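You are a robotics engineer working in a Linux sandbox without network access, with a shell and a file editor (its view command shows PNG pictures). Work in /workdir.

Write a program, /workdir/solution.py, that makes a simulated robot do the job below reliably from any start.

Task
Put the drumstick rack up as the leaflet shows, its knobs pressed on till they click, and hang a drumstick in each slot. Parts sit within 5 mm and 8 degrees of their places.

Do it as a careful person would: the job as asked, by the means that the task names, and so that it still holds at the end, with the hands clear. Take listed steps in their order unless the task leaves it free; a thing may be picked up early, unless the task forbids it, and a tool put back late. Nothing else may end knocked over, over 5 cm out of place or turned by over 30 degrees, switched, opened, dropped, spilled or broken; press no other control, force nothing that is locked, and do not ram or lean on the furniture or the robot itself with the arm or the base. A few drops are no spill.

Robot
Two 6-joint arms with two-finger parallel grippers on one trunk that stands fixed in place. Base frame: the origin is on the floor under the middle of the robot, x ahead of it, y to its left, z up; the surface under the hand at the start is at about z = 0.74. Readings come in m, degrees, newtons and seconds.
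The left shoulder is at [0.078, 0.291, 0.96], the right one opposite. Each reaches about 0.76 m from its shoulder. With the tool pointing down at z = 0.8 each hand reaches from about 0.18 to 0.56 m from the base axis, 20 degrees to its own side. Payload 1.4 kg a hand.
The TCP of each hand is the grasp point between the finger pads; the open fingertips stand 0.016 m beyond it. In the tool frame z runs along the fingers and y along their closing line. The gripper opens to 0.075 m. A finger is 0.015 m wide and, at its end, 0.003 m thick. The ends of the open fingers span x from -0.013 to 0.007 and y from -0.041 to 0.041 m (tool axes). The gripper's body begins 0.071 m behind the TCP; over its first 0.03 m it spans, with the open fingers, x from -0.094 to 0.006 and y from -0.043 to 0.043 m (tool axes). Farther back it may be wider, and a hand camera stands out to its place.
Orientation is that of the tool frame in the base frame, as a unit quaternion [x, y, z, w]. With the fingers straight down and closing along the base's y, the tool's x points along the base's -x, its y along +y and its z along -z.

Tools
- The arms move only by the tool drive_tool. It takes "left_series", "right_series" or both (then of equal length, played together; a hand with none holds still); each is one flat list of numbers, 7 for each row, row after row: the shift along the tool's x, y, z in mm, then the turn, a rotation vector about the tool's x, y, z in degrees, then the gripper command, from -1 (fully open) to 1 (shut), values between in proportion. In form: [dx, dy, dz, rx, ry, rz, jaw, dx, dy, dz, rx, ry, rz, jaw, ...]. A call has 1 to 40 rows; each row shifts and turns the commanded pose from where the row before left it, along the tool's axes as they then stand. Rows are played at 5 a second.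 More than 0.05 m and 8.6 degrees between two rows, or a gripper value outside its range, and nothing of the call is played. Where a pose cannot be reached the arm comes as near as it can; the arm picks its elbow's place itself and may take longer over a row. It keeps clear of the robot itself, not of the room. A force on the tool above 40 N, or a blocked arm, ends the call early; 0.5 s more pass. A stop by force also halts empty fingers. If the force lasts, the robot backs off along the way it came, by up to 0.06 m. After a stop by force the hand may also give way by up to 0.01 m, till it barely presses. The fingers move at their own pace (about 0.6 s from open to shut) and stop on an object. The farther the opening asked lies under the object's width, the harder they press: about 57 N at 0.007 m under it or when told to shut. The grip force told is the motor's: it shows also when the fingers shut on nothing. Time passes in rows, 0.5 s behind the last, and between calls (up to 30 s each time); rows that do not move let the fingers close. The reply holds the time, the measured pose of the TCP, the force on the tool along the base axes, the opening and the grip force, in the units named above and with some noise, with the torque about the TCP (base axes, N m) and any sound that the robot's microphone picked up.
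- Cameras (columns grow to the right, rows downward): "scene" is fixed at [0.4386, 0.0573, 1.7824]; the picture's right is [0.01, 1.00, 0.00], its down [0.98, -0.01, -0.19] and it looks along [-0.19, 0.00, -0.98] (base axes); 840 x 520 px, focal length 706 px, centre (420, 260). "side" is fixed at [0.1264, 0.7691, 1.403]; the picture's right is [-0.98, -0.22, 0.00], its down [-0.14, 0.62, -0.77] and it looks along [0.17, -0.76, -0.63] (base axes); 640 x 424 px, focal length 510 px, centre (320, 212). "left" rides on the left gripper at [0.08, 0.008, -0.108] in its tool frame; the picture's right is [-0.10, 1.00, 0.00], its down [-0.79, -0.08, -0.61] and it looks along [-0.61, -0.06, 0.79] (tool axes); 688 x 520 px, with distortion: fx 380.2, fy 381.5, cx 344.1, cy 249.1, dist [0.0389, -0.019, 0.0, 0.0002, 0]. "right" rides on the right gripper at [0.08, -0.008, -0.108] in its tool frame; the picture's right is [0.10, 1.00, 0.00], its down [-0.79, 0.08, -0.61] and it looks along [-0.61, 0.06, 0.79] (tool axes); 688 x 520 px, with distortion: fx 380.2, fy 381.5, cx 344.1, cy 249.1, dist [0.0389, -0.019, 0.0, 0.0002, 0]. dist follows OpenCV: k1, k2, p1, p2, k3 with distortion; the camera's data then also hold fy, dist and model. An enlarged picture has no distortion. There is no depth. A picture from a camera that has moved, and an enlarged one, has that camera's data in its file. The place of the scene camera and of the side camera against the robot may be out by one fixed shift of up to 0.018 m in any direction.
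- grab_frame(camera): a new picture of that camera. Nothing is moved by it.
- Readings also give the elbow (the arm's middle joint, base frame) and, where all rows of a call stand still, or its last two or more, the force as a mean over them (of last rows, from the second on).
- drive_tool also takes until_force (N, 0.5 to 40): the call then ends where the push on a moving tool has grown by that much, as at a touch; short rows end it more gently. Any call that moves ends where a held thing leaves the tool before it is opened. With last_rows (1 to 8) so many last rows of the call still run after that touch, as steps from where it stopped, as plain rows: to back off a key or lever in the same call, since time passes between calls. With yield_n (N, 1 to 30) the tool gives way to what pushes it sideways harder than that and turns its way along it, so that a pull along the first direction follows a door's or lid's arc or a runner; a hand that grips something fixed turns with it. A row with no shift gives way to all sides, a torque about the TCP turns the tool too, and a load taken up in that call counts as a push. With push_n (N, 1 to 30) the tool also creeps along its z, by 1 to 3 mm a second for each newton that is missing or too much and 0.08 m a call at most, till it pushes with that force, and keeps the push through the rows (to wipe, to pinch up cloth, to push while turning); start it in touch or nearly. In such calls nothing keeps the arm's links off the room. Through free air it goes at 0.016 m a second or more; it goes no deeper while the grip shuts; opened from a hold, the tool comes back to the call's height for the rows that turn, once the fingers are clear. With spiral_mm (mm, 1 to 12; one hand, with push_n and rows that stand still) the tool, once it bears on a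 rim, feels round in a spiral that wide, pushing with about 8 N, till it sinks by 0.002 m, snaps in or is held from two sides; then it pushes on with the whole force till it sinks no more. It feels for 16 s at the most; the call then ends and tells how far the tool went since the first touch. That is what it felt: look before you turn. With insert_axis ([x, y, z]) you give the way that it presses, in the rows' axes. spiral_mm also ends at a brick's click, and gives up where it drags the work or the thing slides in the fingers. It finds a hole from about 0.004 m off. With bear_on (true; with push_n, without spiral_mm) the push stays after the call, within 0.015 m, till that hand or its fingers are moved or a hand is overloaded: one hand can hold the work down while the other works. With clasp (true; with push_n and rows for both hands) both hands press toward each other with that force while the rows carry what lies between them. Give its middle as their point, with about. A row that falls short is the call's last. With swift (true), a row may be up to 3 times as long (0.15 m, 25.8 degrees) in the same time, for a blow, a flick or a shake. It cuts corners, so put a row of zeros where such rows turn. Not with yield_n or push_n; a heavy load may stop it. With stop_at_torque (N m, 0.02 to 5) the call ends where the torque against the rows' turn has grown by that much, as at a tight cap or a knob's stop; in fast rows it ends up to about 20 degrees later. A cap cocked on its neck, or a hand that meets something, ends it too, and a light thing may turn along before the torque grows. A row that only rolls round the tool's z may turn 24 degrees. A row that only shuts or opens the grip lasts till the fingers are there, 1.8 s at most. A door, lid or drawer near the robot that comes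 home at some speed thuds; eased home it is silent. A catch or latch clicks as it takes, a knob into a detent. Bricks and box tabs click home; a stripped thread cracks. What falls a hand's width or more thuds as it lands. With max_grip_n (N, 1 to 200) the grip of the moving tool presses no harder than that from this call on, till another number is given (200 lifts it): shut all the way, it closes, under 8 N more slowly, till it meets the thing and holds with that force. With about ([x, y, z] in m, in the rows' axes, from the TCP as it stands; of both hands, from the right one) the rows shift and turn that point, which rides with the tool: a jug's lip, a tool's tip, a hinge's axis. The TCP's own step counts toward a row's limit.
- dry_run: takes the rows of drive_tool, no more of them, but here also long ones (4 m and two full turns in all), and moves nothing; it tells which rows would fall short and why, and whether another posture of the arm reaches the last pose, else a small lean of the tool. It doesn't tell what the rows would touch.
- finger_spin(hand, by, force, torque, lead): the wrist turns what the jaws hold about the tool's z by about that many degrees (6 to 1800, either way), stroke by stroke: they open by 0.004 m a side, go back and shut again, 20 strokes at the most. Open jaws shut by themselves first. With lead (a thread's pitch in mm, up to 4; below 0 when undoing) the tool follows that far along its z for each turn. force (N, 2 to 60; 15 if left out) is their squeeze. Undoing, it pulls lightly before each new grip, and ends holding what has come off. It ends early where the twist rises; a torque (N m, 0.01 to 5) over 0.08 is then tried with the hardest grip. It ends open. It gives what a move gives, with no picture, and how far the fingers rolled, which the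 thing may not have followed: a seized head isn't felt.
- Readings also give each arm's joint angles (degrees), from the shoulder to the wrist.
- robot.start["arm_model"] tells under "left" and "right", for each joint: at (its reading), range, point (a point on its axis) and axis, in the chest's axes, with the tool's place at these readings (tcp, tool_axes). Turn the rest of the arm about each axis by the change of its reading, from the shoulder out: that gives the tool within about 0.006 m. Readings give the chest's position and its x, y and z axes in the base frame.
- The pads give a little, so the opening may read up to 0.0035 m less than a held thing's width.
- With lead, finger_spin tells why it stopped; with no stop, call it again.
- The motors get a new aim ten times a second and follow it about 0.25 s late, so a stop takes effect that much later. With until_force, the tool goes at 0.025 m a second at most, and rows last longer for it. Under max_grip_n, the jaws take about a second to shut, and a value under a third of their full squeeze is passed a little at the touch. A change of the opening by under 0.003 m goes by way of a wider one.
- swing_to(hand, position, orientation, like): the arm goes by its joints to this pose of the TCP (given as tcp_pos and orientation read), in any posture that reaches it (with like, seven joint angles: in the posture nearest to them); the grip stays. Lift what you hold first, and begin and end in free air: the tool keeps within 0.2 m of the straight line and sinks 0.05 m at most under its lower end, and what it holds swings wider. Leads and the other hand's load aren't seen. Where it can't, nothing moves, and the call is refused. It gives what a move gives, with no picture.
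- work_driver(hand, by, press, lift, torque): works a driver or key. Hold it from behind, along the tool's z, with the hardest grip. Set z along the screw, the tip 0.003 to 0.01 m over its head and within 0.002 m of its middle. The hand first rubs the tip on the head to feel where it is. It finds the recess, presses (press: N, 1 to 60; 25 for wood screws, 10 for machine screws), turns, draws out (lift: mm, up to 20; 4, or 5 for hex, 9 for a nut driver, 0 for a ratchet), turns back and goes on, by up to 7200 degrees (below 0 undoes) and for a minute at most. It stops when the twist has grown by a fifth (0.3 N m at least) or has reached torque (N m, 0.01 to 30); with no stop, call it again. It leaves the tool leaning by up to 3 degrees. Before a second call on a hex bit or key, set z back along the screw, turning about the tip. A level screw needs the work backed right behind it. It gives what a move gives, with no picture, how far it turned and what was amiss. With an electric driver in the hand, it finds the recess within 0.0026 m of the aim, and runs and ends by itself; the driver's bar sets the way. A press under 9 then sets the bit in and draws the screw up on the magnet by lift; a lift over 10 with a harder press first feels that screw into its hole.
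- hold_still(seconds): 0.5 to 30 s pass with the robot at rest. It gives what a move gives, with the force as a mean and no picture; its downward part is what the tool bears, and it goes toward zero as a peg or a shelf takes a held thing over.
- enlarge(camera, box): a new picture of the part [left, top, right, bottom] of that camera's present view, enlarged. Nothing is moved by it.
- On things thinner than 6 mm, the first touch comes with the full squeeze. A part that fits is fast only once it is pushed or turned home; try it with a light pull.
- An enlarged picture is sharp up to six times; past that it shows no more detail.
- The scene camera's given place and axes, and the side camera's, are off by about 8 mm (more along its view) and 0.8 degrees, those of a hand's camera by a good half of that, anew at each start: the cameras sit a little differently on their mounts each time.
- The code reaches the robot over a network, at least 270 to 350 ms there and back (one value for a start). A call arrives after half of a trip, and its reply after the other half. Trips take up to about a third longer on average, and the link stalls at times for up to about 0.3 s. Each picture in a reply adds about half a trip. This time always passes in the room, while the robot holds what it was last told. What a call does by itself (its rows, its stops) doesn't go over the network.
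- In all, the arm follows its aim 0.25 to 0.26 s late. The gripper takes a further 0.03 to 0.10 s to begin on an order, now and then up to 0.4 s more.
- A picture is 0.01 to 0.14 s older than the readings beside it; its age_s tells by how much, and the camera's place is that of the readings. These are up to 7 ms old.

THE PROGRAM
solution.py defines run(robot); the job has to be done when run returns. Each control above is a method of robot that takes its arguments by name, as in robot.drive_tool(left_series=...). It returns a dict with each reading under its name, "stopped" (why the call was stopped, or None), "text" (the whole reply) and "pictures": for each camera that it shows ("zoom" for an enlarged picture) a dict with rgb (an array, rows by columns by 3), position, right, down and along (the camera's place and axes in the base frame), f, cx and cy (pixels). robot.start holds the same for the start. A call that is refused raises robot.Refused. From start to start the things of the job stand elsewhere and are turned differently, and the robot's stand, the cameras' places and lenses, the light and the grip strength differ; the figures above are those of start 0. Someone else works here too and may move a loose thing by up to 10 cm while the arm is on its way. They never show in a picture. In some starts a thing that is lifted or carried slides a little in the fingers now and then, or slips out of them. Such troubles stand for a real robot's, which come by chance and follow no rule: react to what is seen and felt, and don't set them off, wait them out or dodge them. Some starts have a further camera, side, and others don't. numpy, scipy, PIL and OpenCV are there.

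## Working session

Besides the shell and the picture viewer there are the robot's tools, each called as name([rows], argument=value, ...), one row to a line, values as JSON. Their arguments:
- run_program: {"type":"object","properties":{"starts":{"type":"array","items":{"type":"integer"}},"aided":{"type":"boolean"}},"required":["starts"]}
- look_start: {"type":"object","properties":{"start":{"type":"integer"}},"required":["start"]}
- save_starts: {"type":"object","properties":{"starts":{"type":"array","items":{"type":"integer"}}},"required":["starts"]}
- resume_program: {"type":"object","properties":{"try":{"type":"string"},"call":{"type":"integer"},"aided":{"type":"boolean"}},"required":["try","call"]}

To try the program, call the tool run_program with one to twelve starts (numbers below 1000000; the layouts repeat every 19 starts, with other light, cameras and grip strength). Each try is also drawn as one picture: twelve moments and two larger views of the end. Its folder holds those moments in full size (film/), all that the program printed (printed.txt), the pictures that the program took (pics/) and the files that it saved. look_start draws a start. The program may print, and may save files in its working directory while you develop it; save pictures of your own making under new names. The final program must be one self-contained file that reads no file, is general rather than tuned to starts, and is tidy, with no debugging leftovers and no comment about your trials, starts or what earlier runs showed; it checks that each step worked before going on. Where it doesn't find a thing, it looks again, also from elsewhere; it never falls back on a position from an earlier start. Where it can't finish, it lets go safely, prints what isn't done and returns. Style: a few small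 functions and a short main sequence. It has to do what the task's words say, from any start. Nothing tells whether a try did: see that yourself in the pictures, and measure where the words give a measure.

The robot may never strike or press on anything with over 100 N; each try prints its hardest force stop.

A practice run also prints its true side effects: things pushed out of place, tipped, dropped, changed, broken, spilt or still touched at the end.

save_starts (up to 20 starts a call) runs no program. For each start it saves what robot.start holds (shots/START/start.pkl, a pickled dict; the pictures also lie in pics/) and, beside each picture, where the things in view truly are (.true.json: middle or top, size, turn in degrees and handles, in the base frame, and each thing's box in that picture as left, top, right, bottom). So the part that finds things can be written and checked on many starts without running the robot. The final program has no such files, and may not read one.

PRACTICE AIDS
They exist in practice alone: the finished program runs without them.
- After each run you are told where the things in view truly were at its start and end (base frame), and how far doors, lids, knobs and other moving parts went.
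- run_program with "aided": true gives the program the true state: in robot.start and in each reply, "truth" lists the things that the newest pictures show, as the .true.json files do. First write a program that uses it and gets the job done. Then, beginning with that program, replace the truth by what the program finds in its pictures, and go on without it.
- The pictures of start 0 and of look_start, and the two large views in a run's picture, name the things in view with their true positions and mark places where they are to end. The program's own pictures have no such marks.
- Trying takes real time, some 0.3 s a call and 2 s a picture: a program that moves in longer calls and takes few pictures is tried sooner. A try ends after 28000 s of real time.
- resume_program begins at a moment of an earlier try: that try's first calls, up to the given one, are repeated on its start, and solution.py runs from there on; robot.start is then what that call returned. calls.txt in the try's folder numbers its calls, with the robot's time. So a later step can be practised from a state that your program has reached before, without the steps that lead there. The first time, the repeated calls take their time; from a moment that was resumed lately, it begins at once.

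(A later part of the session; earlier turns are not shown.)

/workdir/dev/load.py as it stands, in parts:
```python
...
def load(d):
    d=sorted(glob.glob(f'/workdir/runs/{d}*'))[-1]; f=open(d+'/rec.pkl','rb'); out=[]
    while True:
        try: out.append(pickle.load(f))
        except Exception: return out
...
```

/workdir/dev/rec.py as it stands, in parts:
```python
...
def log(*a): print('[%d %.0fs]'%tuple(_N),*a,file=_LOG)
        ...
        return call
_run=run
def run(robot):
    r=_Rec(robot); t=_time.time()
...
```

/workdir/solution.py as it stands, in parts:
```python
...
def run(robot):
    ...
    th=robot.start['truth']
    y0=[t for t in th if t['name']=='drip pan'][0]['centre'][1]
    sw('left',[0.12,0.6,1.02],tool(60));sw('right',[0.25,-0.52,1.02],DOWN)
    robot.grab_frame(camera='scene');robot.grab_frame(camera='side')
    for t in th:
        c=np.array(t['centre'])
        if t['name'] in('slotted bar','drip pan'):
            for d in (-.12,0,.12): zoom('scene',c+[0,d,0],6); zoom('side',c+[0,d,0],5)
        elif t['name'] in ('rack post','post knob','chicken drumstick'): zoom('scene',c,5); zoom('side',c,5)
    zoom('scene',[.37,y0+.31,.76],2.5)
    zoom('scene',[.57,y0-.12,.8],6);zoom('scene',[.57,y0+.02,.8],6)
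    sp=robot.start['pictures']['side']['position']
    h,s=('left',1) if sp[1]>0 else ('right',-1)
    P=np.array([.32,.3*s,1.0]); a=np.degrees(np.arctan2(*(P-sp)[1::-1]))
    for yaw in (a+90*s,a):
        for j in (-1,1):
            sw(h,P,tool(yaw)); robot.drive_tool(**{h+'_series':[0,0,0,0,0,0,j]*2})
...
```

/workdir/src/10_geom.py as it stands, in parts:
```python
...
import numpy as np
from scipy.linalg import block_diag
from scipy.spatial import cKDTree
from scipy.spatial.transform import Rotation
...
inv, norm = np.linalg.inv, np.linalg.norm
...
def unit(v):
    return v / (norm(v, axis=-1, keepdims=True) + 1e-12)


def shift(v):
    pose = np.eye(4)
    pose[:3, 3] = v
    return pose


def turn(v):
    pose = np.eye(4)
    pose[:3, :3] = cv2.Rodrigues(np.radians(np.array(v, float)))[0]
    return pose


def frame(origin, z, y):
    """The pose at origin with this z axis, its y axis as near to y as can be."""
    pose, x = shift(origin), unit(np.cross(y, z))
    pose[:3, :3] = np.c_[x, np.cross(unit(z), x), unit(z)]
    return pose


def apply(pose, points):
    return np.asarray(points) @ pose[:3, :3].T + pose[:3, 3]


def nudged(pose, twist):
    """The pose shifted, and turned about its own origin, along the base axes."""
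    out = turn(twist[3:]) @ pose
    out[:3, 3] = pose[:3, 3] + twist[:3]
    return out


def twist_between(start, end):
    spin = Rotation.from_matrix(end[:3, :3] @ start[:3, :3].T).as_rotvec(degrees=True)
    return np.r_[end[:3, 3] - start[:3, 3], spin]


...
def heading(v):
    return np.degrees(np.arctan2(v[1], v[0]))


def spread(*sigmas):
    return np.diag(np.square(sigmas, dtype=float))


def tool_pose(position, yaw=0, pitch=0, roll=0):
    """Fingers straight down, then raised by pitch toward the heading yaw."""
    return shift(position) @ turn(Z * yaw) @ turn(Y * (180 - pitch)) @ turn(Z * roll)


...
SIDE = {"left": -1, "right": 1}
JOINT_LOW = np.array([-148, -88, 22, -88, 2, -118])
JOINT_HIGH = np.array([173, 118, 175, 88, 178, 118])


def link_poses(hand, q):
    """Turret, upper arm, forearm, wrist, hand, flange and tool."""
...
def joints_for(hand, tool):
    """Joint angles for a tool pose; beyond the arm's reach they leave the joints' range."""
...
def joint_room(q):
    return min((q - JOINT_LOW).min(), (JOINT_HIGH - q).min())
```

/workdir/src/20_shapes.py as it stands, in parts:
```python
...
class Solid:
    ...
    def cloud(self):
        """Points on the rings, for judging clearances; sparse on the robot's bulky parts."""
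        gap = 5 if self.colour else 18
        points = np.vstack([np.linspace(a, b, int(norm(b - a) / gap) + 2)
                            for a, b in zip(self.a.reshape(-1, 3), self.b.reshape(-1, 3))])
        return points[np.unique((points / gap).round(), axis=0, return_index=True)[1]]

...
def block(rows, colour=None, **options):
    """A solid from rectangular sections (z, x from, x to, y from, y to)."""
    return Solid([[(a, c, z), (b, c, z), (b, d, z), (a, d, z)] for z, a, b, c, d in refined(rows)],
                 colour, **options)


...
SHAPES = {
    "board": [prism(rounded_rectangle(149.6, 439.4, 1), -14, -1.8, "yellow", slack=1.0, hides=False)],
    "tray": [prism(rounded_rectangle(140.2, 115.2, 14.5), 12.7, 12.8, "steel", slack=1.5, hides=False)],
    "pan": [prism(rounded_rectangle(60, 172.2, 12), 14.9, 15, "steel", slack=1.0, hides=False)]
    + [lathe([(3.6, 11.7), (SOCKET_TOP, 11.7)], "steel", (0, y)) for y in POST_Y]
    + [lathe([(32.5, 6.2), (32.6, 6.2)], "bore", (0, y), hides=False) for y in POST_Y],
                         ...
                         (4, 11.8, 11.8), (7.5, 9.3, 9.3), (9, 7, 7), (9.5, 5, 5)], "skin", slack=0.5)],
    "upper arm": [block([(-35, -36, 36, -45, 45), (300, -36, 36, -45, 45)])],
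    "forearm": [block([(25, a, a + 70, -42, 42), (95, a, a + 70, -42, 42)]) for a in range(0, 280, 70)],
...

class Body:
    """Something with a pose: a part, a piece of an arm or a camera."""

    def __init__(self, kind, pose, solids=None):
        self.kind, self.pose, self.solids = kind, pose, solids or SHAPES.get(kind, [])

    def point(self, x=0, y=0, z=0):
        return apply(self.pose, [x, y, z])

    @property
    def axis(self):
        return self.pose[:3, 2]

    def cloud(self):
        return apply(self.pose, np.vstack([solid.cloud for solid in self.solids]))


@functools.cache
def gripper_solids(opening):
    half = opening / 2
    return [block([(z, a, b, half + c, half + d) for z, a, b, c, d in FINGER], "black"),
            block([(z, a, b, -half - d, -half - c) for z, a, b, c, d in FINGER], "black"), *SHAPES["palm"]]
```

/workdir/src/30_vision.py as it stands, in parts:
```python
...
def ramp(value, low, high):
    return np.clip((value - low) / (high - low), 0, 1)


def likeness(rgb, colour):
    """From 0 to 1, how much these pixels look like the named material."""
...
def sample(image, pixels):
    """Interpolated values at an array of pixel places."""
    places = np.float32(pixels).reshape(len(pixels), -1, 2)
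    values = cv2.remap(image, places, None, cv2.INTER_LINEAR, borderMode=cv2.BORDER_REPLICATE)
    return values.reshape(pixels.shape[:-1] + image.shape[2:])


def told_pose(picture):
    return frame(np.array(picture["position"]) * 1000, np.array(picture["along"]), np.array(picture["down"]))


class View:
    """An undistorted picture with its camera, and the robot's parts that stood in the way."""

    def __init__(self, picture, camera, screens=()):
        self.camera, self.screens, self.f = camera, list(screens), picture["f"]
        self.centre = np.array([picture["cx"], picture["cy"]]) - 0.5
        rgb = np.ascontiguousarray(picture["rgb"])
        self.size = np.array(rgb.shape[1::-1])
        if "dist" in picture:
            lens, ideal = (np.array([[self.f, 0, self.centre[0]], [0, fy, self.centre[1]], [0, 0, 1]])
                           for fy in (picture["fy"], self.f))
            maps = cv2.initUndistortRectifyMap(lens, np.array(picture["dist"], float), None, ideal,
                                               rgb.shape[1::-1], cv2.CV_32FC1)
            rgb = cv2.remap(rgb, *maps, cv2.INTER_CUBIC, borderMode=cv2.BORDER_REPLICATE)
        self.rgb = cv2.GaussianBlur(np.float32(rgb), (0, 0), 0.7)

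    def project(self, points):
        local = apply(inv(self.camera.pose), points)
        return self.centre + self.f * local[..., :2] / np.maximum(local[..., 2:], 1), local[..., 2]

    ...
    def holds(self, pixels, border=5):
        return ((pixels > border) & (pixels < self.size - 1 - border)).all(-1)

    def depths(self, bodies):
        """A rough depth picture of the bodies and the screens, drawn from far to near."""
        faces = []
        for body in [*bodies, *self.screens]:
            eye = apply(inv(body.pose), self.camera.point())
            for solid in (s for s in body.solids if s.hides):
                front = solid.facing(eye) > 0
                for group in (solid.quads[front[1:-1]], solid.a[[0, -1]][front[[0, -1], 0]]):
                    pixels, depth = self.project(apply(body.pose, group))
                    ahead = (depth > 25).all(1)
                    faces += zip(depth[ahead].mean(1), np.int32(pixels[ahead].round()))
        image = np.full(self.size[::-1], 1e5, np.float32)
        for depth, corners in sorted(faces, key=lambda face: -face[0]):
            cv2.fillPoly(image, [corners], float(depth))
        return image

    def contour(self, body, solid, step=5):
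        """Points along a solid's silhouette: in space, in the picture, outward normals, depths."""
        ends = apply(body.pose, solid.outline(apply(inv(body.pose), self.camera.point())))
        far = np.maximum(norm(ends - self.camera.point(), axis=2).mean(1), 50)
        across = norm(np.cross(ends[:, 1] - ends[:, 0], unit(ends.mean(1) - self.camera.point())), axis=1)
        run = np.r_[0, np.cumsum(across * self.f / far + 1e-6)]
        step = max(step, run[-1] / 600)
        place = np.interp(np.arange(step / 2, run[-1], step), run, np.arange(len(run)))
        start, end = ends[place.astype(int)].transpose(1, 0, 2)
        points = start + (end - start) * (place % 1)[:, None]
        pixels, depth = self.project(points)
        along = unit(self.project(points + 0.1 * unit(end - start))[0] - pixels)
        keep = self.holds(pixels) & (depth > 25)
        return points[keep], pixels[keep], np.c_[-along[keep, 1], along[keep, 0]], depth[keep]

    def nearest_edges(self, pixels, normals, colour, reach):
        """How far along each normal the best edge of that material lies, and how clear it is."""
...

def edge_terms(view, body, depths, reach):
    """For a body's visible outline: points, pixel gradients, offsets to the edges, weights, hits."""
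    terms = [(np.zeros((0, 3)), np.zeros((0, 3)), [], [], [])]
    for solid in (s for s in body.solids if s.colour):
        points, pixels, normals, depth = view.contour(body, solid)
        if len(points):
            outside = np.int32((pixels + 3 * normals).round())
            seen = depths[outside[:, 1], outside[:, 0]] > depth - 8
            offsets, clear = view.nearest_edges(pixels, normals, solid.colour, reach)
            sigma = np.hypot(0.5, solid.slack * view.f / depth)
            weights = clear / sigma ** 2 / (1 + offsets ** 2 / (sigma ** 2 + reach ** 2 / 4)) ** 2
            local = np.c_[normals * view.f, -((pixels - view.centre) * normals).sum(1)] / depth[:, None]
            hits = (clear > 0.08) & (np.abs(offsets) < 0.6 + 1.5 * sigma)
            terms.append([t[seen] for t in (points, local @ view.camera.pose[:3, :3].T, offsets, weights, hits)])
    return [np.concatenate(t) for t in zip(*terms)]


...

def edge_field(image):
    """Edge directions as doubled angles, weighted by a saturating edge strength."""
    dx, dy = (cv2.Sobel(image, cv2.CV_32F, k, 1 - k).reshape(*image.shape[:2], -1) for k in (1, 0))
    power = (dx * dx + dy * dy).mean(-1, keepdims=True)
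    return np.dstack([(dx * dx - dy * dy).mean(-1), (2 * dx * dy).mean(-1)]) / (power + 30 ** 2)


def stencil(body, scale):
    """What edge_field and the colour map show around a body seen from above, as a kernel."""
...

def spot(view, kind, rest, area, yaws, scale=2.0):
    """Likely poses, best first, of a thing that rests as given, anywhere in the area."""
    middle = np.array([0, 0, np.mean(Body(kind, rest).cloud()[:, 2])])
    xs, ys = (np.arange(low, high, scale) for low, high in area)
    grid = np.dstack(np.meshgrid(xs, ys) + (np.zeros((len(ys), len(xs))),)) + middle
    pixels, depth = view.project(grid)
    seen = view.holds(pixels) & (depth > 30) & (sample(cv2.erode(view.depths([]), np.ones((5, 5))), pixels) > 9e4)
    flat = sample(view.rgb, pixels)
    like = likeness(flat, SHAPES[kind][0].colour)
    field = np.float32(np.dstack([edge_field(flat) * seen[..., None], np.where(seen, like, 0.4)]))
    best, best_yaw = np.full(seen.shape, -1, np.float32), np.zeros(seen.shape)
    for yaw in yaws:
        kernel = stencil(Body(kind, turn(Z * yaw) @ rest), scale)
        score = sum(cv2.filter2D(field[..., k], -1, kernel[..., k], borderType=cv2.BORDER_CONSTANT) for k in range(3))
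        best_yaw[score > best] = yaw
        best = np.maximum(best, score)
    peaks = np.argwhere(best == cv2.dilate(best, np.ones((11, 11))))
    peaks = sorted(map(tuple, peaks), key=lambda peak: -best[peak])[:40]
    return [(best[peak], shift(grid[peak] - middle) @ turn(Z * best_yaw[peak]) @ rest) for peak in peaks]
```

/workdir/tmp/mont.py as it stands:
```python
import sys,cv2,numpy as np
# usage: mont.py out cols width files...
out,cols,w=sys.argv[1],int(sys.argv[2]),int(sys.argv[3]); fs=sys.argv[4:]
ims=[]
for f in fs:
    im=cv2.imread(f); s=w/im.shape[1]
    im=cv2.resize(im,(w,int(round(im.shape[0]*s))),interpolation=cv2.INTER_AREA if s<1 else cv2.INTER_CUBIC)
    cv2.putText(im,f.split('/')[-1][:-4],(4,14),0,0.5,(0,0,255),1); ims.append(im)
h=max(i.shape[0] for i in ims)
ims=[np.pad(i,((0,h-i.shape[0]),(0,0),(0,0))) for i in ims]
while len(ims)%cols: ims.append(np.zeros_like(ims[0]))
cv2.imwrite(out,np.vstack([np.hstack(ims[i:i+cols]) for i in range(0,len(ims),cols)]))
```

View /workdir/tmp/a.png

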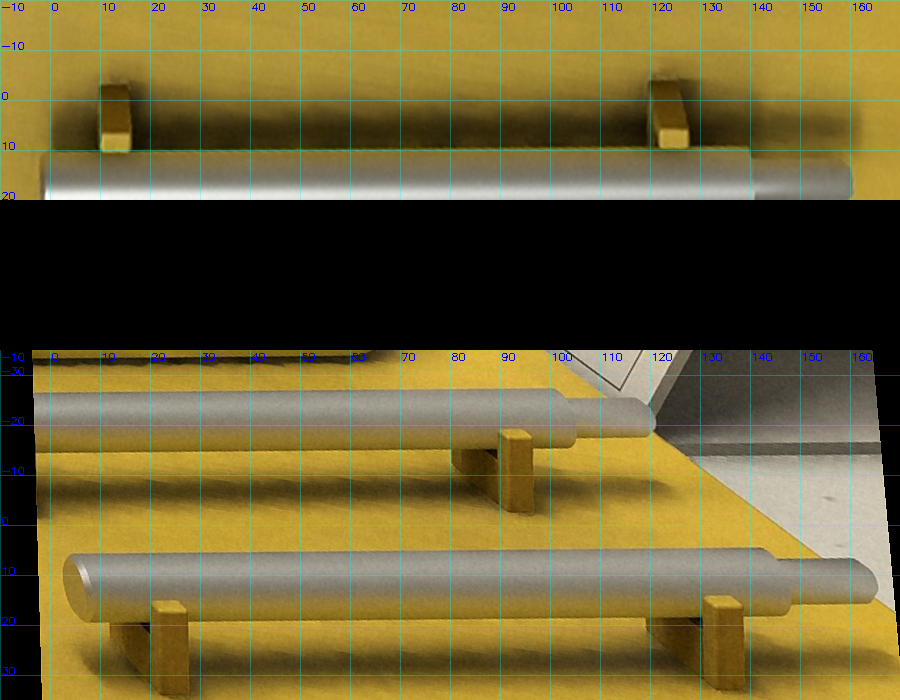

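```bash
cd /workdir; python - <<'E'
import re
s=open('src/10_geom.py').read()
s=s.replace('''def spread(*sigmas):
    return np.diag(np.square(sigmas, dtype=float))


''','''def twist_slopes(axes, origin):
    """Shifts along the axes and turns about them at origin, as twists about the base's origin."""
    return np.block([[axes, np.radians(np.cross(origin, axes.T).T)], [0 * axes, axes]])


''').replace("from scipy.linalg import block_diag\n","")
s+='''

def joint_axes(hand, links):
    s = SIDE[hand]
    return np.array([link[:3, :3] @ axis for link, axis in zip(links, (s * Z, Y, Y, Y, -s * Z, s * X))])


def gravity_torques(hand, q):
    links = link_poses(hand, q)[:6]
    centres = np.array([apply(link, centre) for link, centre in zip(links, LINK_CENTRES)])
    levers = centres - np.array(links)[:, None, :3, 3]
    return -9.81e-3 * np.triu(np.cross(joint_axes(hand, links)[:, None], levers)[..., 2]) @ LINK_MASSES


'''
s=s.replace('''JOINT_HIGH = np.array([173, 118, 175, 88, 178, 118])
''','''JOINT_HIGH = np.array([173, 118, 175, 88, 178, 118])
LINK_MASSES = (0, 1.3, 1.0, 0.5, 0.4, 0.7)
LINK_CENTRES = ((0, 0, 0), (0, 0, 130), (120, 0, 55), (60, 0, 30), (0, 0, 0), (75, 0, 0))
''')
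s=re.sub(r'\n{4,}','\n\n\n',s)
open('src/10_geom.py','w').write(s)

s=open('src/20_shapes.py').read()
a=s.index('class Body:');b=s.index('    def point(')
s=s[:a]+'''class Body:
    """Something placed relative to a parent: a part, a piece of the robot or a camera."""

    def __init__(self, kind, state=np.eye(4), parent=None):
        self.kind, self.state, self.parent, self.solids = kind, state, parent, SHAPES.get(kind, [])

    @property
    def pose(self):
        return self.parent.pose @ self.state if self.parent else self.state

    def step(self, start, twist):
        self.state = nudged(start, twist)

    def slopes(self):
        return twist_slopes(self.parent.pose[:3, :3] if self.parent else np.eye(3), self.point())

'''+s[b:]
s=s.replace('''        """Points on the rings, for judging clearances; sparse on the robot's bulky parts."""
        gap = 5 if self.colour else 18
        points = np.vstack([np.linspace(a, b, int(norm(b - a) / gap) + 2)
                            for a, b in zip(self.a.reshape(-1, 3), self.b.reshape(-1, 3))])
''','''        """Points on the rings and caps, for judging clearances; sparse on the robot's bulky parts."""
        gap = 4 if self.colour else 18
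        lines = [*zip(self.a.reshape(-1, 3), self.b.reshape(-1, 3))]
        if self.hides:
            lines += [(corner, cap.mean(0)) for cap in self.a[[0, -1]] for corner in cap]
        points = np.vstack([np.linspace(a, b, int(norm(b - a) / gap) + 2) for a, b in lines])
''')
s=s.replace('''    "upper arm":''','''    "pedestal": [block([(775, -100, 170, y, y + 145), (840, -100, 170, y, y + 145)]) for y in range(-435, 435, 145)],
    "upper arm":''')
open('src/20_shapes.py','w').write(s)

s=open('src/30_vision.py').read()
s=s.replace('''    """An undistorted picture with its camera, and the robot's parts that stood in the way."""

    def __init__(self, picture, camera, screens=()):
        self.camera, self.screens, self.f = camera, list(screens), picture["f"]
''','''    """An undistorted picture with its camera and the depths that are expected in it."""

    def __init__(self, picture, camera):
        self.camera, self.f = camera, picture["f"]
''').replace('''(0, 0), 0.7)
''','''(0, 0), 0.7)
        self.shade([])
''').replace('''    def depths(self, bodies):
        """A rough depth picture of the bodies and the screens, drawn from far to near."""
        faces = []
        for body in [*bodies, *self.screens]:''','''    def shade(self, bodies):
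        """Draws a rough depth picture of the bodies, from far to near."""
        faces = []
        for body in bodies:''').replace('''                    ahead = (depth > 25).all(1)
''','''                    ahead = (depth > 25).all(1) & ((pixels.max(1) > 0) & (pixels.min(1) < self.size)).all(1)
''').replace('''        image = np.full(self.size[::-1], 1e5, np.float32)''','''        self.depths = np.full(self.size[::-1], 1e5, np.float32)''').replace('''cv2.fillPoly(image, [corners], float(depth))
        return image
''','''cv2.fillPoly(self.depths, [corners], float(depth))
''')
a=s.index('def edge_terms');b=s.index('def edge_field')
s=s[:a]+'''def match_outline(view, body, doubt):
    """Compares a body's visible outline with the edges, as far out as its twist's doubt says.

    Gives the information on that twist, the pull on it, and which outline points lie on edges.
    """
    information, pull, hits = np.zeros((6, 6)), np.zeros(6), []
    for solid in (s for s in body.solids if s.colour):
        points, pixels, normals, depth = view.contour(body, solid)
        if not len(points):
            continue
        local = np.c_[normals * view.f, -((pixels - view.centre) * normals).sum(1)] / depth[:, None]
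        gradients = local @ view.camera.pose[:3, :3].T
        rows = np.c_[gradients, np.radians(np.cross(points, gradients))]
        reach = np.sqrt(np.clip((rows @ doubt * rows).sum(1).mean(), 1.5 ** 2, 30 ** 2))
        offsets, clear = view.nearest_edges(pixels, normals, solid.colour, reach)
        sigma = np.hypot(0.5, solid.slack * view.f / depth)
        found = (clear > 0.08) & (np.abs(offsets) < 2 * reach - 2.4 + 1.5 * sigma)
        trust = clear * ramp(found.mean(), 0.1, 0.5) / (1 + offsets ** 2 / (sigma ** 2 + reach ** 2 / 3)) ** 2
        weights = trust / sigma ** 2 / (1 + trust.sum() / 12)
        information += rows.T @ (rows * weights[:, None])
        pull += rows.T @ (weights * offsets)
        hits.extend(found)
    return information, pull, hits


class Belief:
    """A joint Gaussian estimate of the states of some bodies, refined by pictures."""

    def __init__(self):
        self.part, self.covariance, self.play, self.hits = {}, np.zeros((0, 0)), np.zeros(0), {}

    def track(self, body, doubt, play=0):
        """Begins anew with a body: doubt is its spread now, play its shift between two looks."""
        if body not in self.part:
            self.part[body] = slice(len(self.play), len(self.play) + len(doubt))
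            self.covariance, self.play = (np.pad(a, (0, len(doubt))) for a in (self.covariance, self.play))
        self.play[self.part[body]] = play
        self.fade(self.part[body], 0, doubt)

    def fade(self, part, keep, doubt):
        """Keeps a share of what is known of a part of the state; the rest reverts to the doubt."""
        self.covariance[part] *= keep
        self.covariance[:, part] *= keep
        self.covariance[part, part] += (1 - keep ** 2) * np.diag(np.square(doubt))

    def slopes(self, body):
        rows = self.slopes(body.parent) if body.parent else np.zeros((6, len(self.play)))
        if body in self.part:
            rows[:, self.part[body]] = body.slopes()
        return rows

    def update(self, measure, scales):
        """An iterated Kalman update; play that the measures do not call for is taken out."""
        starts = {body: body.state for body in self.part}
        moved, slack = np.zeros(len(self.play)), self.play ** 2
        for scale in scales:
            information, pull = measure(scale ** 2 * (self.covariance + np.diag(self.play ** 2)))
            for _ in range(2):
                prior = self.covariance + np.diag(slack)
                gain = inv(np.eye(len(moved)) + information @ prior)
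                strain = gain @ (pull + information @ moved)
                if scale < 0.3:
                    slack = (slack * strain) ** 2 + (self.play / 30) ** 2
            moved = prior @ strain
            for body, part in self.part.items():
                body.step(starts[body], moved[part])
        self.covariance = (prior @ gain + gain.T @ prior) / 2

    def fit(self, views, bodies):
        """Moves all that is tracked till the bodies' outlines match the views' edges."""
        def measure(doubt):
            slopes = {body: self.slopes(body) for body in bodies + [view.camera for view in views]}
            information, pull = 0, 0
            for view, body in itertools.product(views, bodies):
                relative = slopes[body] - slopes[view.camera]
                known, drawn, self.hits[view, body] = match_outline(view, body, relative @ doubt @ relative.T)
                information, pull = information + relative.T @ known @ relative, pull + relative.T @ drawn
            return information, pull

        self.hits = {}
        self.update(measure, (1.3, 0.9, 0.6, 0.35, 0.2, 0.1, 0, 0))

    def match(self, body):
        """The share of a body's outline on edges in the last fit; low if little of it showed."""
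        hits = [hit for (_, seen), found in self.hits.items() if seen is body for hit in found]
        return sum(hits) / (len(hits) + 3)

    def aim(self, view, bodies):
        """Brings a poorly known camera near enough for a fit."""
        slopes = inv(twist_slopes(np.eye(3), view.camera.point())) @ (self.slopes(view.camera) - self.slopes(bodies[0]))
        doubt = slopes @ self.covariance @ slopes.T
        if np.trace(doubt[3:, 3:]) > 1.5:
            twist, weighted = search_camera(view, bodies, doubt), slopes.T / np.square([8, 8, 8, 1.5, 1.5, 1.5])
            self.update(lambda _: (weighted @ slopes, weighted @ twist), [0])


def search_camera(view, bodies, doubt):
    """The camera's twist with which the colours beside the bodies' outlines suit best."""
    random, mean = np.random.default_rng(0), np.zeros(6)
    for gap in (14, 11, 8, 6, 4, 3):
        twists = random.multivariate_normal(mean, doubt, 1500, check_valid="ignore")
        axes = Rotation.from_rotvec(twists[:, 3:], degrees=True).as_matrix() @ view.camera.pose[:3, :3]
        score = np.zeros(len(twists))
        for body in bodies:
            colour = body.solids[0].colour
            points, _, normals, _ = view.contour(body, body.solids[0], 12)
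            if len(points):
                like = -likeness(view.rgb, "yellow") if colour == "steel" else likeness(view.rgb, colour)
                like = cv2.GaussianBlur(like, (0, 0), 0.6 * gap)
                local = (points - view.camera.point() - twists[:, None, :3]) @ axes
                pixels = view.centre + view.f * local[..., :2] / local[..., 2:]
                score += (sample(like, pixels - gap * normals) - sample(like, pixels + gap * normals)).sum(1)
        best = twists[np.argsort(score)[-40:]]
        mean, doubt = best[-10:].mean(0), 1.2 * np.cov(best.T) + 0.05 * doubt
    return mean


'''+s[b:]
s=s.replace('''        """Points along a solid's silhouette: in space, in the picture, outward normals, depths."""''','''        """A solid's visible silhouette: points in space and in the picture, outward normals, depths."""''').replace('''        along = unit(self.project(points + 0.1 * unit(end - start))[0] - pixels)
        keep = self.holds(pixels) & (depth > 25)
        return points[keep], pixels[keep], np.c_[-along[keep, 1], along[keep, 0]], depth[keep]
''','''        normals = unit(self.project(points + 0.1 * unit(end - start))[0] - pixels)[:, ::-1] * [-1, 1]
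        column, row = np.int32(np.clip(pixels + 3 * normals + 0.5, 0, self.size - 1)).T
        keep = self.holds(pixels) & (depth > 25) & (self.depths[row, column] > depth - 8)
        return points[keep], pixels[keep], normals[keep], depth[keep]
''')
a=s.index('def spot(')
s=s[:a]+'''def spot(view, kind, rest, area, yaws, scale):
    """Scored likely poses of a thing that rests as given, turned and shifted within the area."""
    middle = Z * Body(kind, rest).cloud()[:, 2].mean()
    xs, ys = (np.arange(low, high, scale) for low, high in zip(*area))
    grid = np.dstack([*np.meshgrid(xs, ys), np.zeros((len(ys), len(xs)))]) + middle
    pixels, depth = view.project(grid)
    seen = view.holds(pixels) & (depth > 30) & (sample(cv2.erode(view.depths, np.ones((5, 5))), pixels) > depth + 10)
    blur = 0.4 * scale * view.f / max(np.median(depth), 200)
    flat = sample(cv2.GaussianBlur(view.rgb, (0, 0), blur), pixels)
    like = likeness(flat, SHAPES[kind][0].colour)
    field = np.float32(np.dstack([edge_field(flat) * seen[..., None], np.where(seen, like, 0.4)]))
    best, best_yaw = np.full(seen.shape, -1, np.float32), np.zeros(seen.shape)
    for yaw in yaws:
        kernel = stencil(Body(kind, turn(Z * yaw) @ rest), scale)
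        score = sum(cv2.filter2D(field[..., k], -1, kernel[..., k], borderType=cv2.BORDER_CONSTANT) for k in range(3))
        best_yaw[score > best] = yaw
        best = np.maximum(best, score)
    peaks = map(tuple, np.argwhere((best == cv2.dilate(best, np.ones((11, 11)))) & (best > 0.2)))
    return [(best[peak], shift(grid[peak] - middle) @ turn(Z * best_yaw[peak]) @ rest) for peak in peaks]


'''
open('src/30_vision.py','w').write(s)
E
cat > src/40_arm.py <<'E'
# ---------------------------------------------------------------- arms

class Setback(Exception):
    """A step did not go as planned."""


# An arm's errors: joint offsets, joint give per N m, base twist, tool twist, joint backlash.
BACKLASH = [0.06, 0.06, 0.06, 0.15, 0.15, 0.15]
ARM_DOUBT = ([0.8, 0.8, 0.8, 3, 3, 3] + [0, 0.08, 0.12, 0.4, 0.6, 0] + [9, 4, 4, 0.4, 0.6, 0.3]
             + [0.6, 0.6, 0.6, 0.3, 0.3, 0.3] + BACKLASH)
ARM_USUAL = np.r_[np.zeros(6), 0, 0.05, 0.1, 0.5, 0.8, 0, np.zeros(18)]
FULL_OPENING = 75


class Arm(Body):
    """As a body an arm is its gripper; its state is the errors between readings and truth."""

    def __init__(self, hand, start):
        super().__init__("gripper", ARM_USUAL)
        self.hand, self.jaw, self.load = hand, FULL_OPENING, None
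        self.links = [Body(kind) for kind in ("upper arm", "forearm", "wrist")]
        self.read(start)
        self.told_mount = inv(self.reading) @ told_pose(start["pictures"][hand])
        self.camera, self.grip = Body("camera", self.told_mount, self), Body("grip", parent=self)

    def read(self, reply):
        reading = shift(np.array(reply[self.hand + "_tcp_pos"]) * 1000)
        reading[:3, :3] = Rotation.from_quat(reply[self.hand + "_orientation"]).as_matrix()
        self.opening = reply[self.hand + "_opening"] * 1000
        self.force = np.array(reply.get(self.hand + "_mean force", reply[self.hand + "_wrist_force"]))
        self.solids = gripper_solids(round(self.opening))
        self.stand(reading)

    def stand(self, reading):
        self.reading, self.q = reading, joints_for(self.hand, reading)
        self.step(self.state, 0)

    def step(self, start, change):
        self.state = start + change
        shoulder = shift([60, -300 * SIDE[self.hand], 920])
        self.base, self.tip = nudged(shoulder, self.state[12:18]) @ inv(shoulder), nudged(np.eye(4), self.state[18:24])
        self.chain = self.true_links(self.q)
        for link, pose in zip(self.links, self.chain[1:]):
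            link.state = pose

    @property
    def pose(self):
        return self.chain[-1]

    def joint_errors(self, q):
        return self.state[:6] + self.state[6:12] * gravity_torques(self.hand, q) + self.state[24:]

    def true_links(self, q):
        *links, tool = (self.base @ link for link in link_poses(self.hand, q + self.joint_errors(q)))
        return links + [tool @ self.tip]

    def joints(self, tool):
        """The joint readings at which the tool truly has this pose; None if out of reach."""
        true = joints_for(self.hand, inv(self.base) @ tool @ inv(self.tip))
        if joint_room(true - self.state[:6]) < -3:
            return None
        q = true - self.joint_errors(true - self.state[:6])
        return q if joint_room(q) > 0 else None

    def slopes(self):
        axes = joint_axes(self.hand, self.chain)
        joints = np.c_[np.radians(np.cross(np.array(self.chain)[:6, :3, 3], axes)), axes].T
        return np.c_[joints, joints * gravity_torques(self.hand, self.q),
                     twist_slopes(np.eye(3), self.chain[0][:3, 3] - 40 * Z),
                     twist_slopes(self.pose[:3, :3], self.point()), joints]

    def rows(self, readings, pace):
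        """Rows of drive_tool that lead through these readings; pace 1 is the fastest."""
        rows = []
        for start, end in itertools.pairwise([self.reading, *readings]):
            twist = twist_between(start, end)
            count = int(max(norm(twist[:3]) / 45, norm(twist[3:]) / 8) / pace) + 1
            poses = [nudged(start, twist * k / count) for k in range(count + 1)]
            rows += [twist_between(np.eye(4), inv(a) @ b) for a, b in itertools.pairwise(poses)]
        return rows


E
python --version; python -c "import cv2,numpy,scipy;print(cv2.__version__,numpy.__version__,scipy.__version__)"
```

```text
Python 3.13.15
4.12.0 2.3.5 1.16.1
```

```bash
cd /workdir; sed -i 's/Body("camera", self.told_mount, self)/Body(hand, self.told_mount, self)/' src/40_arm.py
cat > src/50_cell.py <<'E'
# ---------------------------------------------------------------- the robot and what it knows

class Cell:
    """The robot, with its estimate of its arms and of the things that it has found."""

    def __init__(self, robot):
        self.robot, self.belief, self.things, self.fixtures = robot, Belief(), [], []
        self.left, self.right = self.arms = [Arm(hand, robot.start) for hand in SIDE]
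        self.scene = Body("scene", told_pose(robot.start["pictures"]["scene"]))
        self.wide = {camera: View(robot.start["pictures"][camera.kind], camera)
                     for camera in (self.scene, self.left.camera, self.right.camera)}
        self.belief.track(self.scene, [12, 12, 15, 0.8, 0.8, 0.8])
        for arm in self.arms:
            self.belief.track(arm, ARM_DOUBT, np.r_[np.zeros(24), BACKLASH] * 3)
            for scale in (1.5, 1):
                self.wide[arm.camera].shade([arm])
                align([self.wide[arm.camera]], arm, scale * np.array([4, 4, 4, 0.2, 0.2, 0.2]), arm.camera)

    def all(self, kind):
        return [thing for thing in self.things if thing.kind == kind]

    @property
    def board(self):
        return self.all("board")[0]

    @property
    def pan(self):
        return self.all("pan")[0]

    def other(self, arm):
        return self.right if arm is self.left else self.left

    def bodies(self, but=None):
        robot = [Body("pedestal"), *self.arms, *self.left.links, *self.right.links]
        return robot + [thing for thing in self.things if thing is not but]

    def put(self, thing, parent, doubt, play=0, pose=None):
        """Notes that a thing now goes with that parent."""
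        pose = thing.pose if pose is None else pose
        thing.parent, thing.state = parent, inv(parent.pose) @ pose if parent else pose
        self.belief.track(thing, doubt, play)
        self.things += [thing] * (thing not in self.things)

    def picture(self, camera, points=None):
        """A new view from a camera, enlarged about the points if they are given."""
        if points is None:
            picture = self.robot.grab_frame(camera=camera.kind)["pictures"][camera.kind]
        else:
            full, pixels = self.wide[camera].size, self.wide[camera].project(points)[0]
            size = full * np.clip(((np.ptp(pixels, axis=0) + 50) / full).max(), 0.2, 0.95)
            corner = np.clip((pixels.min(0) + pixels.max(0) - size) / 2, 0, full - size)
            box = np.int32([*corner, *(corner + size)]).tolist()
            picture = self.robot.enlarge(camera=camera.kind, box=box)["pictures"]["zoom"]
        if camera.parent:
            camera.parent.stand(told_pose(picture) @ inv(camera.parent.told_mount))
        return View(picture, camera)

    def study(self, *views):
        """Refines the estimate of everything by these fresh views."""
        for view in views:
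            view.shade(self.bodies())
            if self.belief.aim(view, [thing for thing in self.things if thing.kind in LANDMARKS]):
                view.shade(self.bodies())
        self.belief.fit(views, self.things)

    def drive(self, arm, rows, **options):
        """Plays the rows; a stop that was not asked for, or the load's loss, is a setback."""
        before = arm.q
        for first in range(0, len(rows), 40):
            series = [round(float(v), 3) for row in rows[first:first + 40]
                      for v in (*row, 1 - 2 * arm.jaw / FULL_OPENING)]
            reply = self.robot.drive_tool(**{arm.hand + "_series": series}, **options)
            if reply["stopped"]:
                break
        for each in self.arms:
            each.read(reply)
        keep, end = np.exp(-norm(arm.q - before) / 40), self.belief.part[arm].stop
        self.belief.fade(slice(end - 6, end), keep, BACKLASH)
        arm.step(np.r_[arm.state[:24], keep * arm.state[24:]], 0)
        if arm.load and arm.opening < 3:
            raise Setback(f"the {arm.load.kind} slipped out of the fingers")
        if reply["stopped"] and not {"until_force", "push_n"} & set(options):
            raise Setback(reply["stopped"])
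        return reply


# ---------------------------------------------------------------- moving

STILL = [np.zeros(6)]
LEVERS = np.array([8, 8, 7, 4.5, 4, 4])
SAFE_GAP = 15


def box_gap(points, low, high):
    beyond = np.maximum(low - points, points - high)
    return norm(np.maximum(beyond, 0), axis=1) + np.minimum(beyond.max(1), 0)


def segment_gap(points, start, end):
    share = np.clip((points - start) @ (end - start) / norm(end - start) ** 2, 0, 1)
    return norm(points - start - share[:, None] * (end - start), axis=1)


def cloud_tree(bodies):
    return cKDTree(np.vstack([np.zeros(3)] + [body.cloud() for body in bodies]))


class Room:
    """Judges how clear an arm would be of the things, the leaflet, the table and the robot."""

    def __init__(self, cell, arm, ignore=(), alone=False):
        other = cell.other(arm)
        self.arm, self.to_board = arm, inv(cell.board.pose)
        self.things = cloud_tree(t for t in cell.things + cell.fixtures if t not in (cell.board, arm.load, *ignore))
        self.other = cloud_tree([] if alone else [other, *other.links])
        self.link_clouds = [Body(link.kind).cloud() for link in arm.links[1:]]
        self.carry(arm.opening, arm.load and apply(inv(arm.pose), arm.load.cloud()))

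    def carry(self, opening, load=None):
        clouds = [solid.cloud for solid in gripper_solids(round(opening))]
        self.fine, self.palm = np.vstack(clouds[:2] + ([] if load is None else [load])), np.vstack(clouds[2:])
        return self

    def gap(self, q):
        if q is None:
            return -np.inf
        turret, _, forearm, wrist, _, _, tool = self.arm.true_links(q)
        hand = apply(tool, np.vstack([self.fine, self.palm]))
        points = np.vstack([hand, *map(apply, (forearm, wrist), self.link_clouds)])
        x, _, z = (local := apply(self.to_board, points)).T
        gaps = np.min([self.things.query(points, distance_upper_bound=40)[0],
                       box_gap(local, (-150, -440, -99), (150, 440, 0)), z + 14,
                       0.866 * (150 - x) + 0.5 * (z + 8), 300 - x, 670 - z, 740 - np.abs(points[:, 1]),
                       box_gap(points, (-100, -440, 0), (172, 440, 845))], axis=0)
        return min(gaps[:len(self.fine)].min(), gaps[len(self.fine):].min() - 3,
                   self.other.query(points[::2], distance_upper_bound=70)[0].min() - 25,
                   segment_gap(hand, turret[:3, 3], forearm[:3, 3]).min() - 60,
                   segment_gap(hand, turret[:3, 3], turret[:3, 3] - 130 * Z).min() - 65, hand[:, 0].min() - 40)

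    def gap_at(self, tool):
        return self.gap(self.arm.joints(tool))


def joint_steps(start, end, step):
    return np.linspace(start, end, int(norm((end - start) * LEVERS) / step) + 2)[1:]


def route(room, start, goal):
    """Joint postures from start to goal with clear ways between, by growing a tree from each."""
    random, margin = np.random.default_rng(0), min(SAFE_GAP, room.gap(start) - 2, room.gap(goal) - 2)

    def clear(a, b):
        return all(room.gap(q) > min(SAFE_GAP, margin + 0.1 * norm((q - [start, goal]) * LEVERS, axis=1).min() - 1)
                   for q in random.permutation(joint_steps(a, b, 14)))

    def shortened(path):
        onward = next(k for k in range(len(path) - 1, 0, -1) if k == 1 or clear(path[0], path[k]))
        return path[:1] + (shortened(path[onward:]) if onward < len(path) - 1 else path[-1:])

    trees, via = ([[start]], [[goal]]), (start + goal) / 2
    for attempt in range(600):
        if room.gap(via) > margin:
            paths = [min(tree, key=lambda path: norm((path[-1] - via) * LEVERS)) for tree in trees]
            reached = [clear(path[-1], via) for path in paths]
            if all(reached):
                return shortened(paths[0] + [via] + paths[1][::-1])
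            for tree, path in itertools.compress(zip(trees, paths), reached):
                tree.append(path + [via])
        via = start + random.random() * (goal - start) + random.normal([0, -12, -4, 0, 0, 0], min(5 + attempt / 4, 30))
        via = np.clip(via, JOINT_LOW + 3, JOINT_HIGH - 3)
    raise Setback("no clear way for the arm")


def travel(cell, arm, tool):
    """Takes the tool to a pose on a way that is clear; the other arm makes room if it must."""
    room, goal = Room(cell, arm), arm.joints(tool)
    if goal is None:
        raise Setback("a pose is out of reach")
    if room.gap(goal) < min(SAFE_GAP, Room(cell, arm, alone=True).gap(goal)):
        park(cell, cell.other(arm))
        room = Room(cell, arm)
    steps = [q for a, b in itertools.pairwise(route(room, arm.q, goal)) for q in joint_steps(a, b, 22 if arm.load else 30)]
    cell.drive(arm, arm.rows([link_poses(arm.hand, q)[-1] for q in steps], 1) + STILL)


def glide(cell, arm, tool, pace=0.3, wait=1, **options):
    """Moves the tool straight to a pose nearby."""
    q = arm.joints(tool)
    reading = arm.reading @ inv(arm.pose) @ tool if q is None else link_poses(arm.hand, q)[-1]
    return cell.drive(arm, arm.rows([reading], pace) + STILL * wait, **options)


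def settle(cell, arm, tool, points=((0, 0, 0),), within=0.8):
    """Glides to a pose till these points of the tool are where they should be."""
    for _ in range(5):
        if norm(apply(arm.pose, points) - apply(tool, points), axis=1).max() < within:
            break
        glide(cell, arm, tool, wait=2)


def set_jaw(cell, arm, opening, **options):
    if opening != arm.jaw or options:
        arm.jaw = opening
        cell.drive(arm, STILL * 2, **options)


def park(cell, arm):
    travel(cell, arm, tool_pose([290, -370 * SIDE[arm.hand], 1040], 0, -8))


E
cat > src/60_find.py <<'E'
# ---------------------------------------------------------------- finding things

COUNTS = {"pan": 1, "tray": 1, "bar": 1, "post": 2, "knob": 2, "drumstick": 5}
LANDMARKS = ("board", "pan", "tray", "bar")
ALL_ROUND = range(0, 360, 10)
# For each kind: the ways it can rest on the board, each with the headings to try.
RESTS = {
    "pan": [(np.eye(4), range(-40, 41, 4))],
    "tray": [(np.eye(4), range(-40, 41, 5))],
    "bar": [(shift(Z * 6), range(0, 360, 4))],
    "post": [(frame(Z * 12, X, Y) @ shift(-Z * 80), range(0, 360, 5))],
    "knob": [(np.eye(4), [0]), (frame(Z * 11, X, Y) @ shift(-Z * 10), range(0, 360, 20)),
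             (frame(Z * KNOB_HEIGHT, -Z, Y), [0])],
    "drumstick": [(frame(Z * 21, X - 0.07 * Z, Y) @ shift(Z * 54), range(0, 360, 8))],
}
LYING_DOUBT = {"pan": (6, 6, 0.2, 0.05, 0.05, 3), "tray": (6, 6, 0.2, 0.05, 0.05, 3), "bar": (6, 6, 6, 2, 4, 3),
               "post": (6, 6, 7, 3, 3, 3), "knob": (5, 5, 2, 2, 2, 10), "drumstick": (6, 6, 4, 4, 4, 5)}
LYING_PLAY = (2.5, 2.5, 0, 0, 0, 1.5)


def align(views, body, doubt, mover=None):
    """Fits one body alone to the views and tells how well it matches."""
    belief = Belief()
    belief.track(mover or body, doubt)
    belief.fit(views, [body])
    return belief.match(body)


def find_board(cell):
    view = cell.picture(cell.scene)
    view.shade(cell.bodies())
    guesses = spot(view, "board", shift(Z * BOARD_TOP), [(0, -800), (760, 800)], range(-20, 21, 4), 6)
    if not guesses:
        raise Setback("the board is not in view")
    cell.put(Body("board", max(guesses, key=lambda guess: guess[0])[1]), None, (12, 12, 8, 0, 0, 2))
    cell.study(view)
    return view


def search(cell, view):
    """Adds the missing things that show in a view."""
    low, high = cell.board.cloud()[:, :2].min(0), cell.board.cloud()[:, :2].max(0)
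    for kind, count in COUNTS.items():
        if len(cell.all(kind)) == count:
            continue
        view.shade(cell.bodies())
        found = []
        for rank, (rest, yaws) in enumerate(RESTS[kind]):
            guesses = spot(view, kind, shift(Z * cell.board.point()) @ rest, (low - 60, high + (20, 80)), yaws,
                           4 if kind in LANDMARKS else 2.5)
            for score, pose in sorted(guesses, key=lambda guess: -guess[0])[:count - len(cell.all(kind)) + 1]:
                for flip in [np.eye(4)] + [frame(Z * POST_LENGTH, -Z, Y)] * (kind == "post"):
                    thing = Body(kind, pose @ flip)
                    found.append((align([view], thing, LYING_DOUBT[kind]) - 0.1 * (rank > 0), score, thing))
        log(kind, [(round(m, 2), round(float(s), 2), t.point().round().tolist()) for m, s, t in sorted(found, key=lambda entry: -entry[0])])
        for match, _, thing in sorted(found, key=lambda entry: -entry[0]):
            if match > 0.45 and len(cell.all(kind)) < count and np.median(cloud_tree(cell.things).query(thing.cloud())[0]) > 6:
                cell.put(thing, cell.board, LYING_DOUBT[kind], LYING_PLAY)
    cell.study(view)


def overviews(cell):
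    """Views of the board from many places, each already studied."""
    for spot_y, height, yaw, pitch, roll in ((300, 270, 0, -15, 0), (240, 200, 50, 15, 10), (120, 200, -25, 5, 0),
                                            (200, 130, 25, 30, 40)):
        for arm in cell.arms:
            s = SIDE[arm.hand]
            tool = tool_pose([cell.board.point()[0] - 60, cell.board.point()[1] / 2 - s * spot_y, cell.board.point()[2] + height],
                             s * yaw, pitch, s * roll)
            if Room(cell, arm, alone=True).gap_at(tool) > 2 * SAFE_GAP:
                travel(cell, arm, tool)
                view = cell.picture(arm.camera)
                cell.study(view)
                yield view


E
cat > build.sh <<'E'
#!/bin/bash
# usage: build.sh [extra files]  (dev build with recorder)
cd /workdir; cat src/*.py "$@" dev/rec.py > solution.py; python -m py_compile solution.py && wc -l solution.py
E
python - <<'E'
s=open('dev/rec.py').read()
s=s.replace("_run=run\n",'''def _overlay(view,bodies):
    im=np.clip(view.rgb,0,255).astype('u1')
    for b in bodies:
        for s in b.solids:
            if not s.colour: continue
            P,px,n,d=view.contour(b,s)
            if not len(P): continue
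            off,cl=view.nearest_edges(px,n,s.colour,1.5)
            hit=(cl>.08)&(abs(off)<.6+1.5*np.hypot(.5,s.slack*view.f/d))
            for p,h in zip(px,hit): _cv2.circle(im,tuple(np.int32(p*16)),14,(0,255,0) if h else (0,0,255),-1,_cv2.LINE_AA,4)
    return im
_study=Cell.study; _picture=Cell.picture
def _pic(c,*a,**k):
    v=_picture(c,*a,**k); v.n=_N[0]; return v
def _st(c,*views,**k):
    before={b:b.pose for b in c.arms+c.things}; t=_time.time()
    r=_study(c,*views,**k)
    for v in views:
        im=_overlay(v,c.things+c.arms); _cv2.putText(im,str(getattr(v,'n',0)),(4,22),0,.8,(255,0,255),2)
        _cv2.imwrite('v%03d.jpg'%getattr(v,'n',0),im[...,::-1])
    log('  study',[v.camera.kind for v in views],' '.join('%s:%.2f'%(b.kind[:4],c.belief.match(b)) for b in c.things if c.belief.match(b)>0),
        ' '.join('%s%s'%(a.hand[0].upper(),(a.point()-before[a][:3,3]).round(1).tolist()) for a in c.arms),'%.1fs'%(_time.time()-t))
    return r
Cell.study=_st; Cell.picture=_pic
_run=run
''')
open('dev/rec.py','w').write(s)
s=open('src/30_vision.py').read()
s=s.replace('''        """Brings a poorly known camera near enough for a fit."""''','''        """Brings a poorly known camera near enough for a fit; tells whether that was needed."""''').replace('''        if np.trace(doubt[3:, 3:]) > 1.5:
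            twist, weighted = search_camera(view, bodies, doubt), slopes.T / np.square([8, 8, 8, 1.5, 1.5, 1.5])
            self.update(lambda _: (weighted @ slopes, weighted @ twist), [0])
''','''        if not view.camera.parent or np.trace(doubt[3:, 3:]) < 1.5:
            return False
        twist, weighted = search_camera(view, bodies, doubt), slopes.T / np.square([8, 8, 8, 1.5, 1.5, 1.5])
        self.update(lambda _: (weighted @ slopes, weighted @ twist), [0])
        return True
''')
open('src/30_vision.py','w').write(s)
E
cat > tmp/main1.py <<'E'
def run(robot):
    cell = Cell(robot)
    search(cell, find_board(cell))
    cell.study(*[cell.wide[a.camera] for a in cell.arms])
    for view in overviews(cell):
        if len(cell.things) < 13: search(cell, view)
    for t in cell.things: log(t.kind, t.state[:3,3], t.state[:3,2], heading(t.state[:3,0]))
    for a in cell.arms: log(a.state); log(np.sqrt(np.diag(cell.belief.covariance)[cell.belief.part[a]]))
E
./build.sh tmp/main1.py
cat > dev/off.py <<'E'
# offline helper: load the dev build without running it, in tmp/off
import sys,os,pickle,time;sys.path.insert(0,'/workdir/dev')
from load import load,pic,mont
os.makedirs('/workdir/tmp/off',exist_ok=True);os.chdir('/workdir/tmp/off')
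exec(compile(open('/workdir/solution.py').read(),'/workdir/solution.py','exec'))
_LOG=sys.stdout
class Still:
    Refused=Exception
    def __init__(s,i): s.start=pickle.load(open(f'/workdir/shots/{i}/start.pkl','rb'))
    def grab_frame(s,camera): _N[0]+=1; return s.start
E
cat > tmp/t.py <<'E'
exec(open('/workdir/dev/off.py').read())
for i in (0,8,16):
    t=time.time();cell=Cell(Still(i));print([twist_between(a.told_mount,a.camera.state) for a in cell.arms])
    search(cell,find_board(cell))
    cell.study(*[cell.picture(a.camera) for a in cell.arms])
    for b in cell.things: print(b.kind,b.state[:3,3].round(),end=' ')
    print(time.time()-t);t=time.time();r=Room(cell,cell.left);print(time.time()-t,r.gap(cell.left.q),time.time()-t)
E
python tmp/t.py; python tmp/mont.py tmp/a.png 3 560 tmp/off/v00[1-9].jpg
```

```text
bash: ./build.sh: Permission denied
Traceback (most recent call last):
  File "/workdir/tmp/t.py", line 3, in <module>
    t=time.time();cell=Cell(Still(i));print([twist_between(a.told_mount,a.camera.state) for a in cell.arms])
                       ^^^^
NameError: name 'Cell' is not defined
[ WARN:0@0.009] global loadsave.cpp:275 findDecoder imread_('tmp/off/v00[1-9].jpg'): can't open/read file: check file path/integrity
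Traceback (most recent call last):
  File "/workdir/tmp/mont.py", line 6, in <module>
    im=cv2.imread(f); s=w/im.shape[1]
                          ^^^^^^^^
AttributeError: 'NoneType' object has no attribute 'shape'
```

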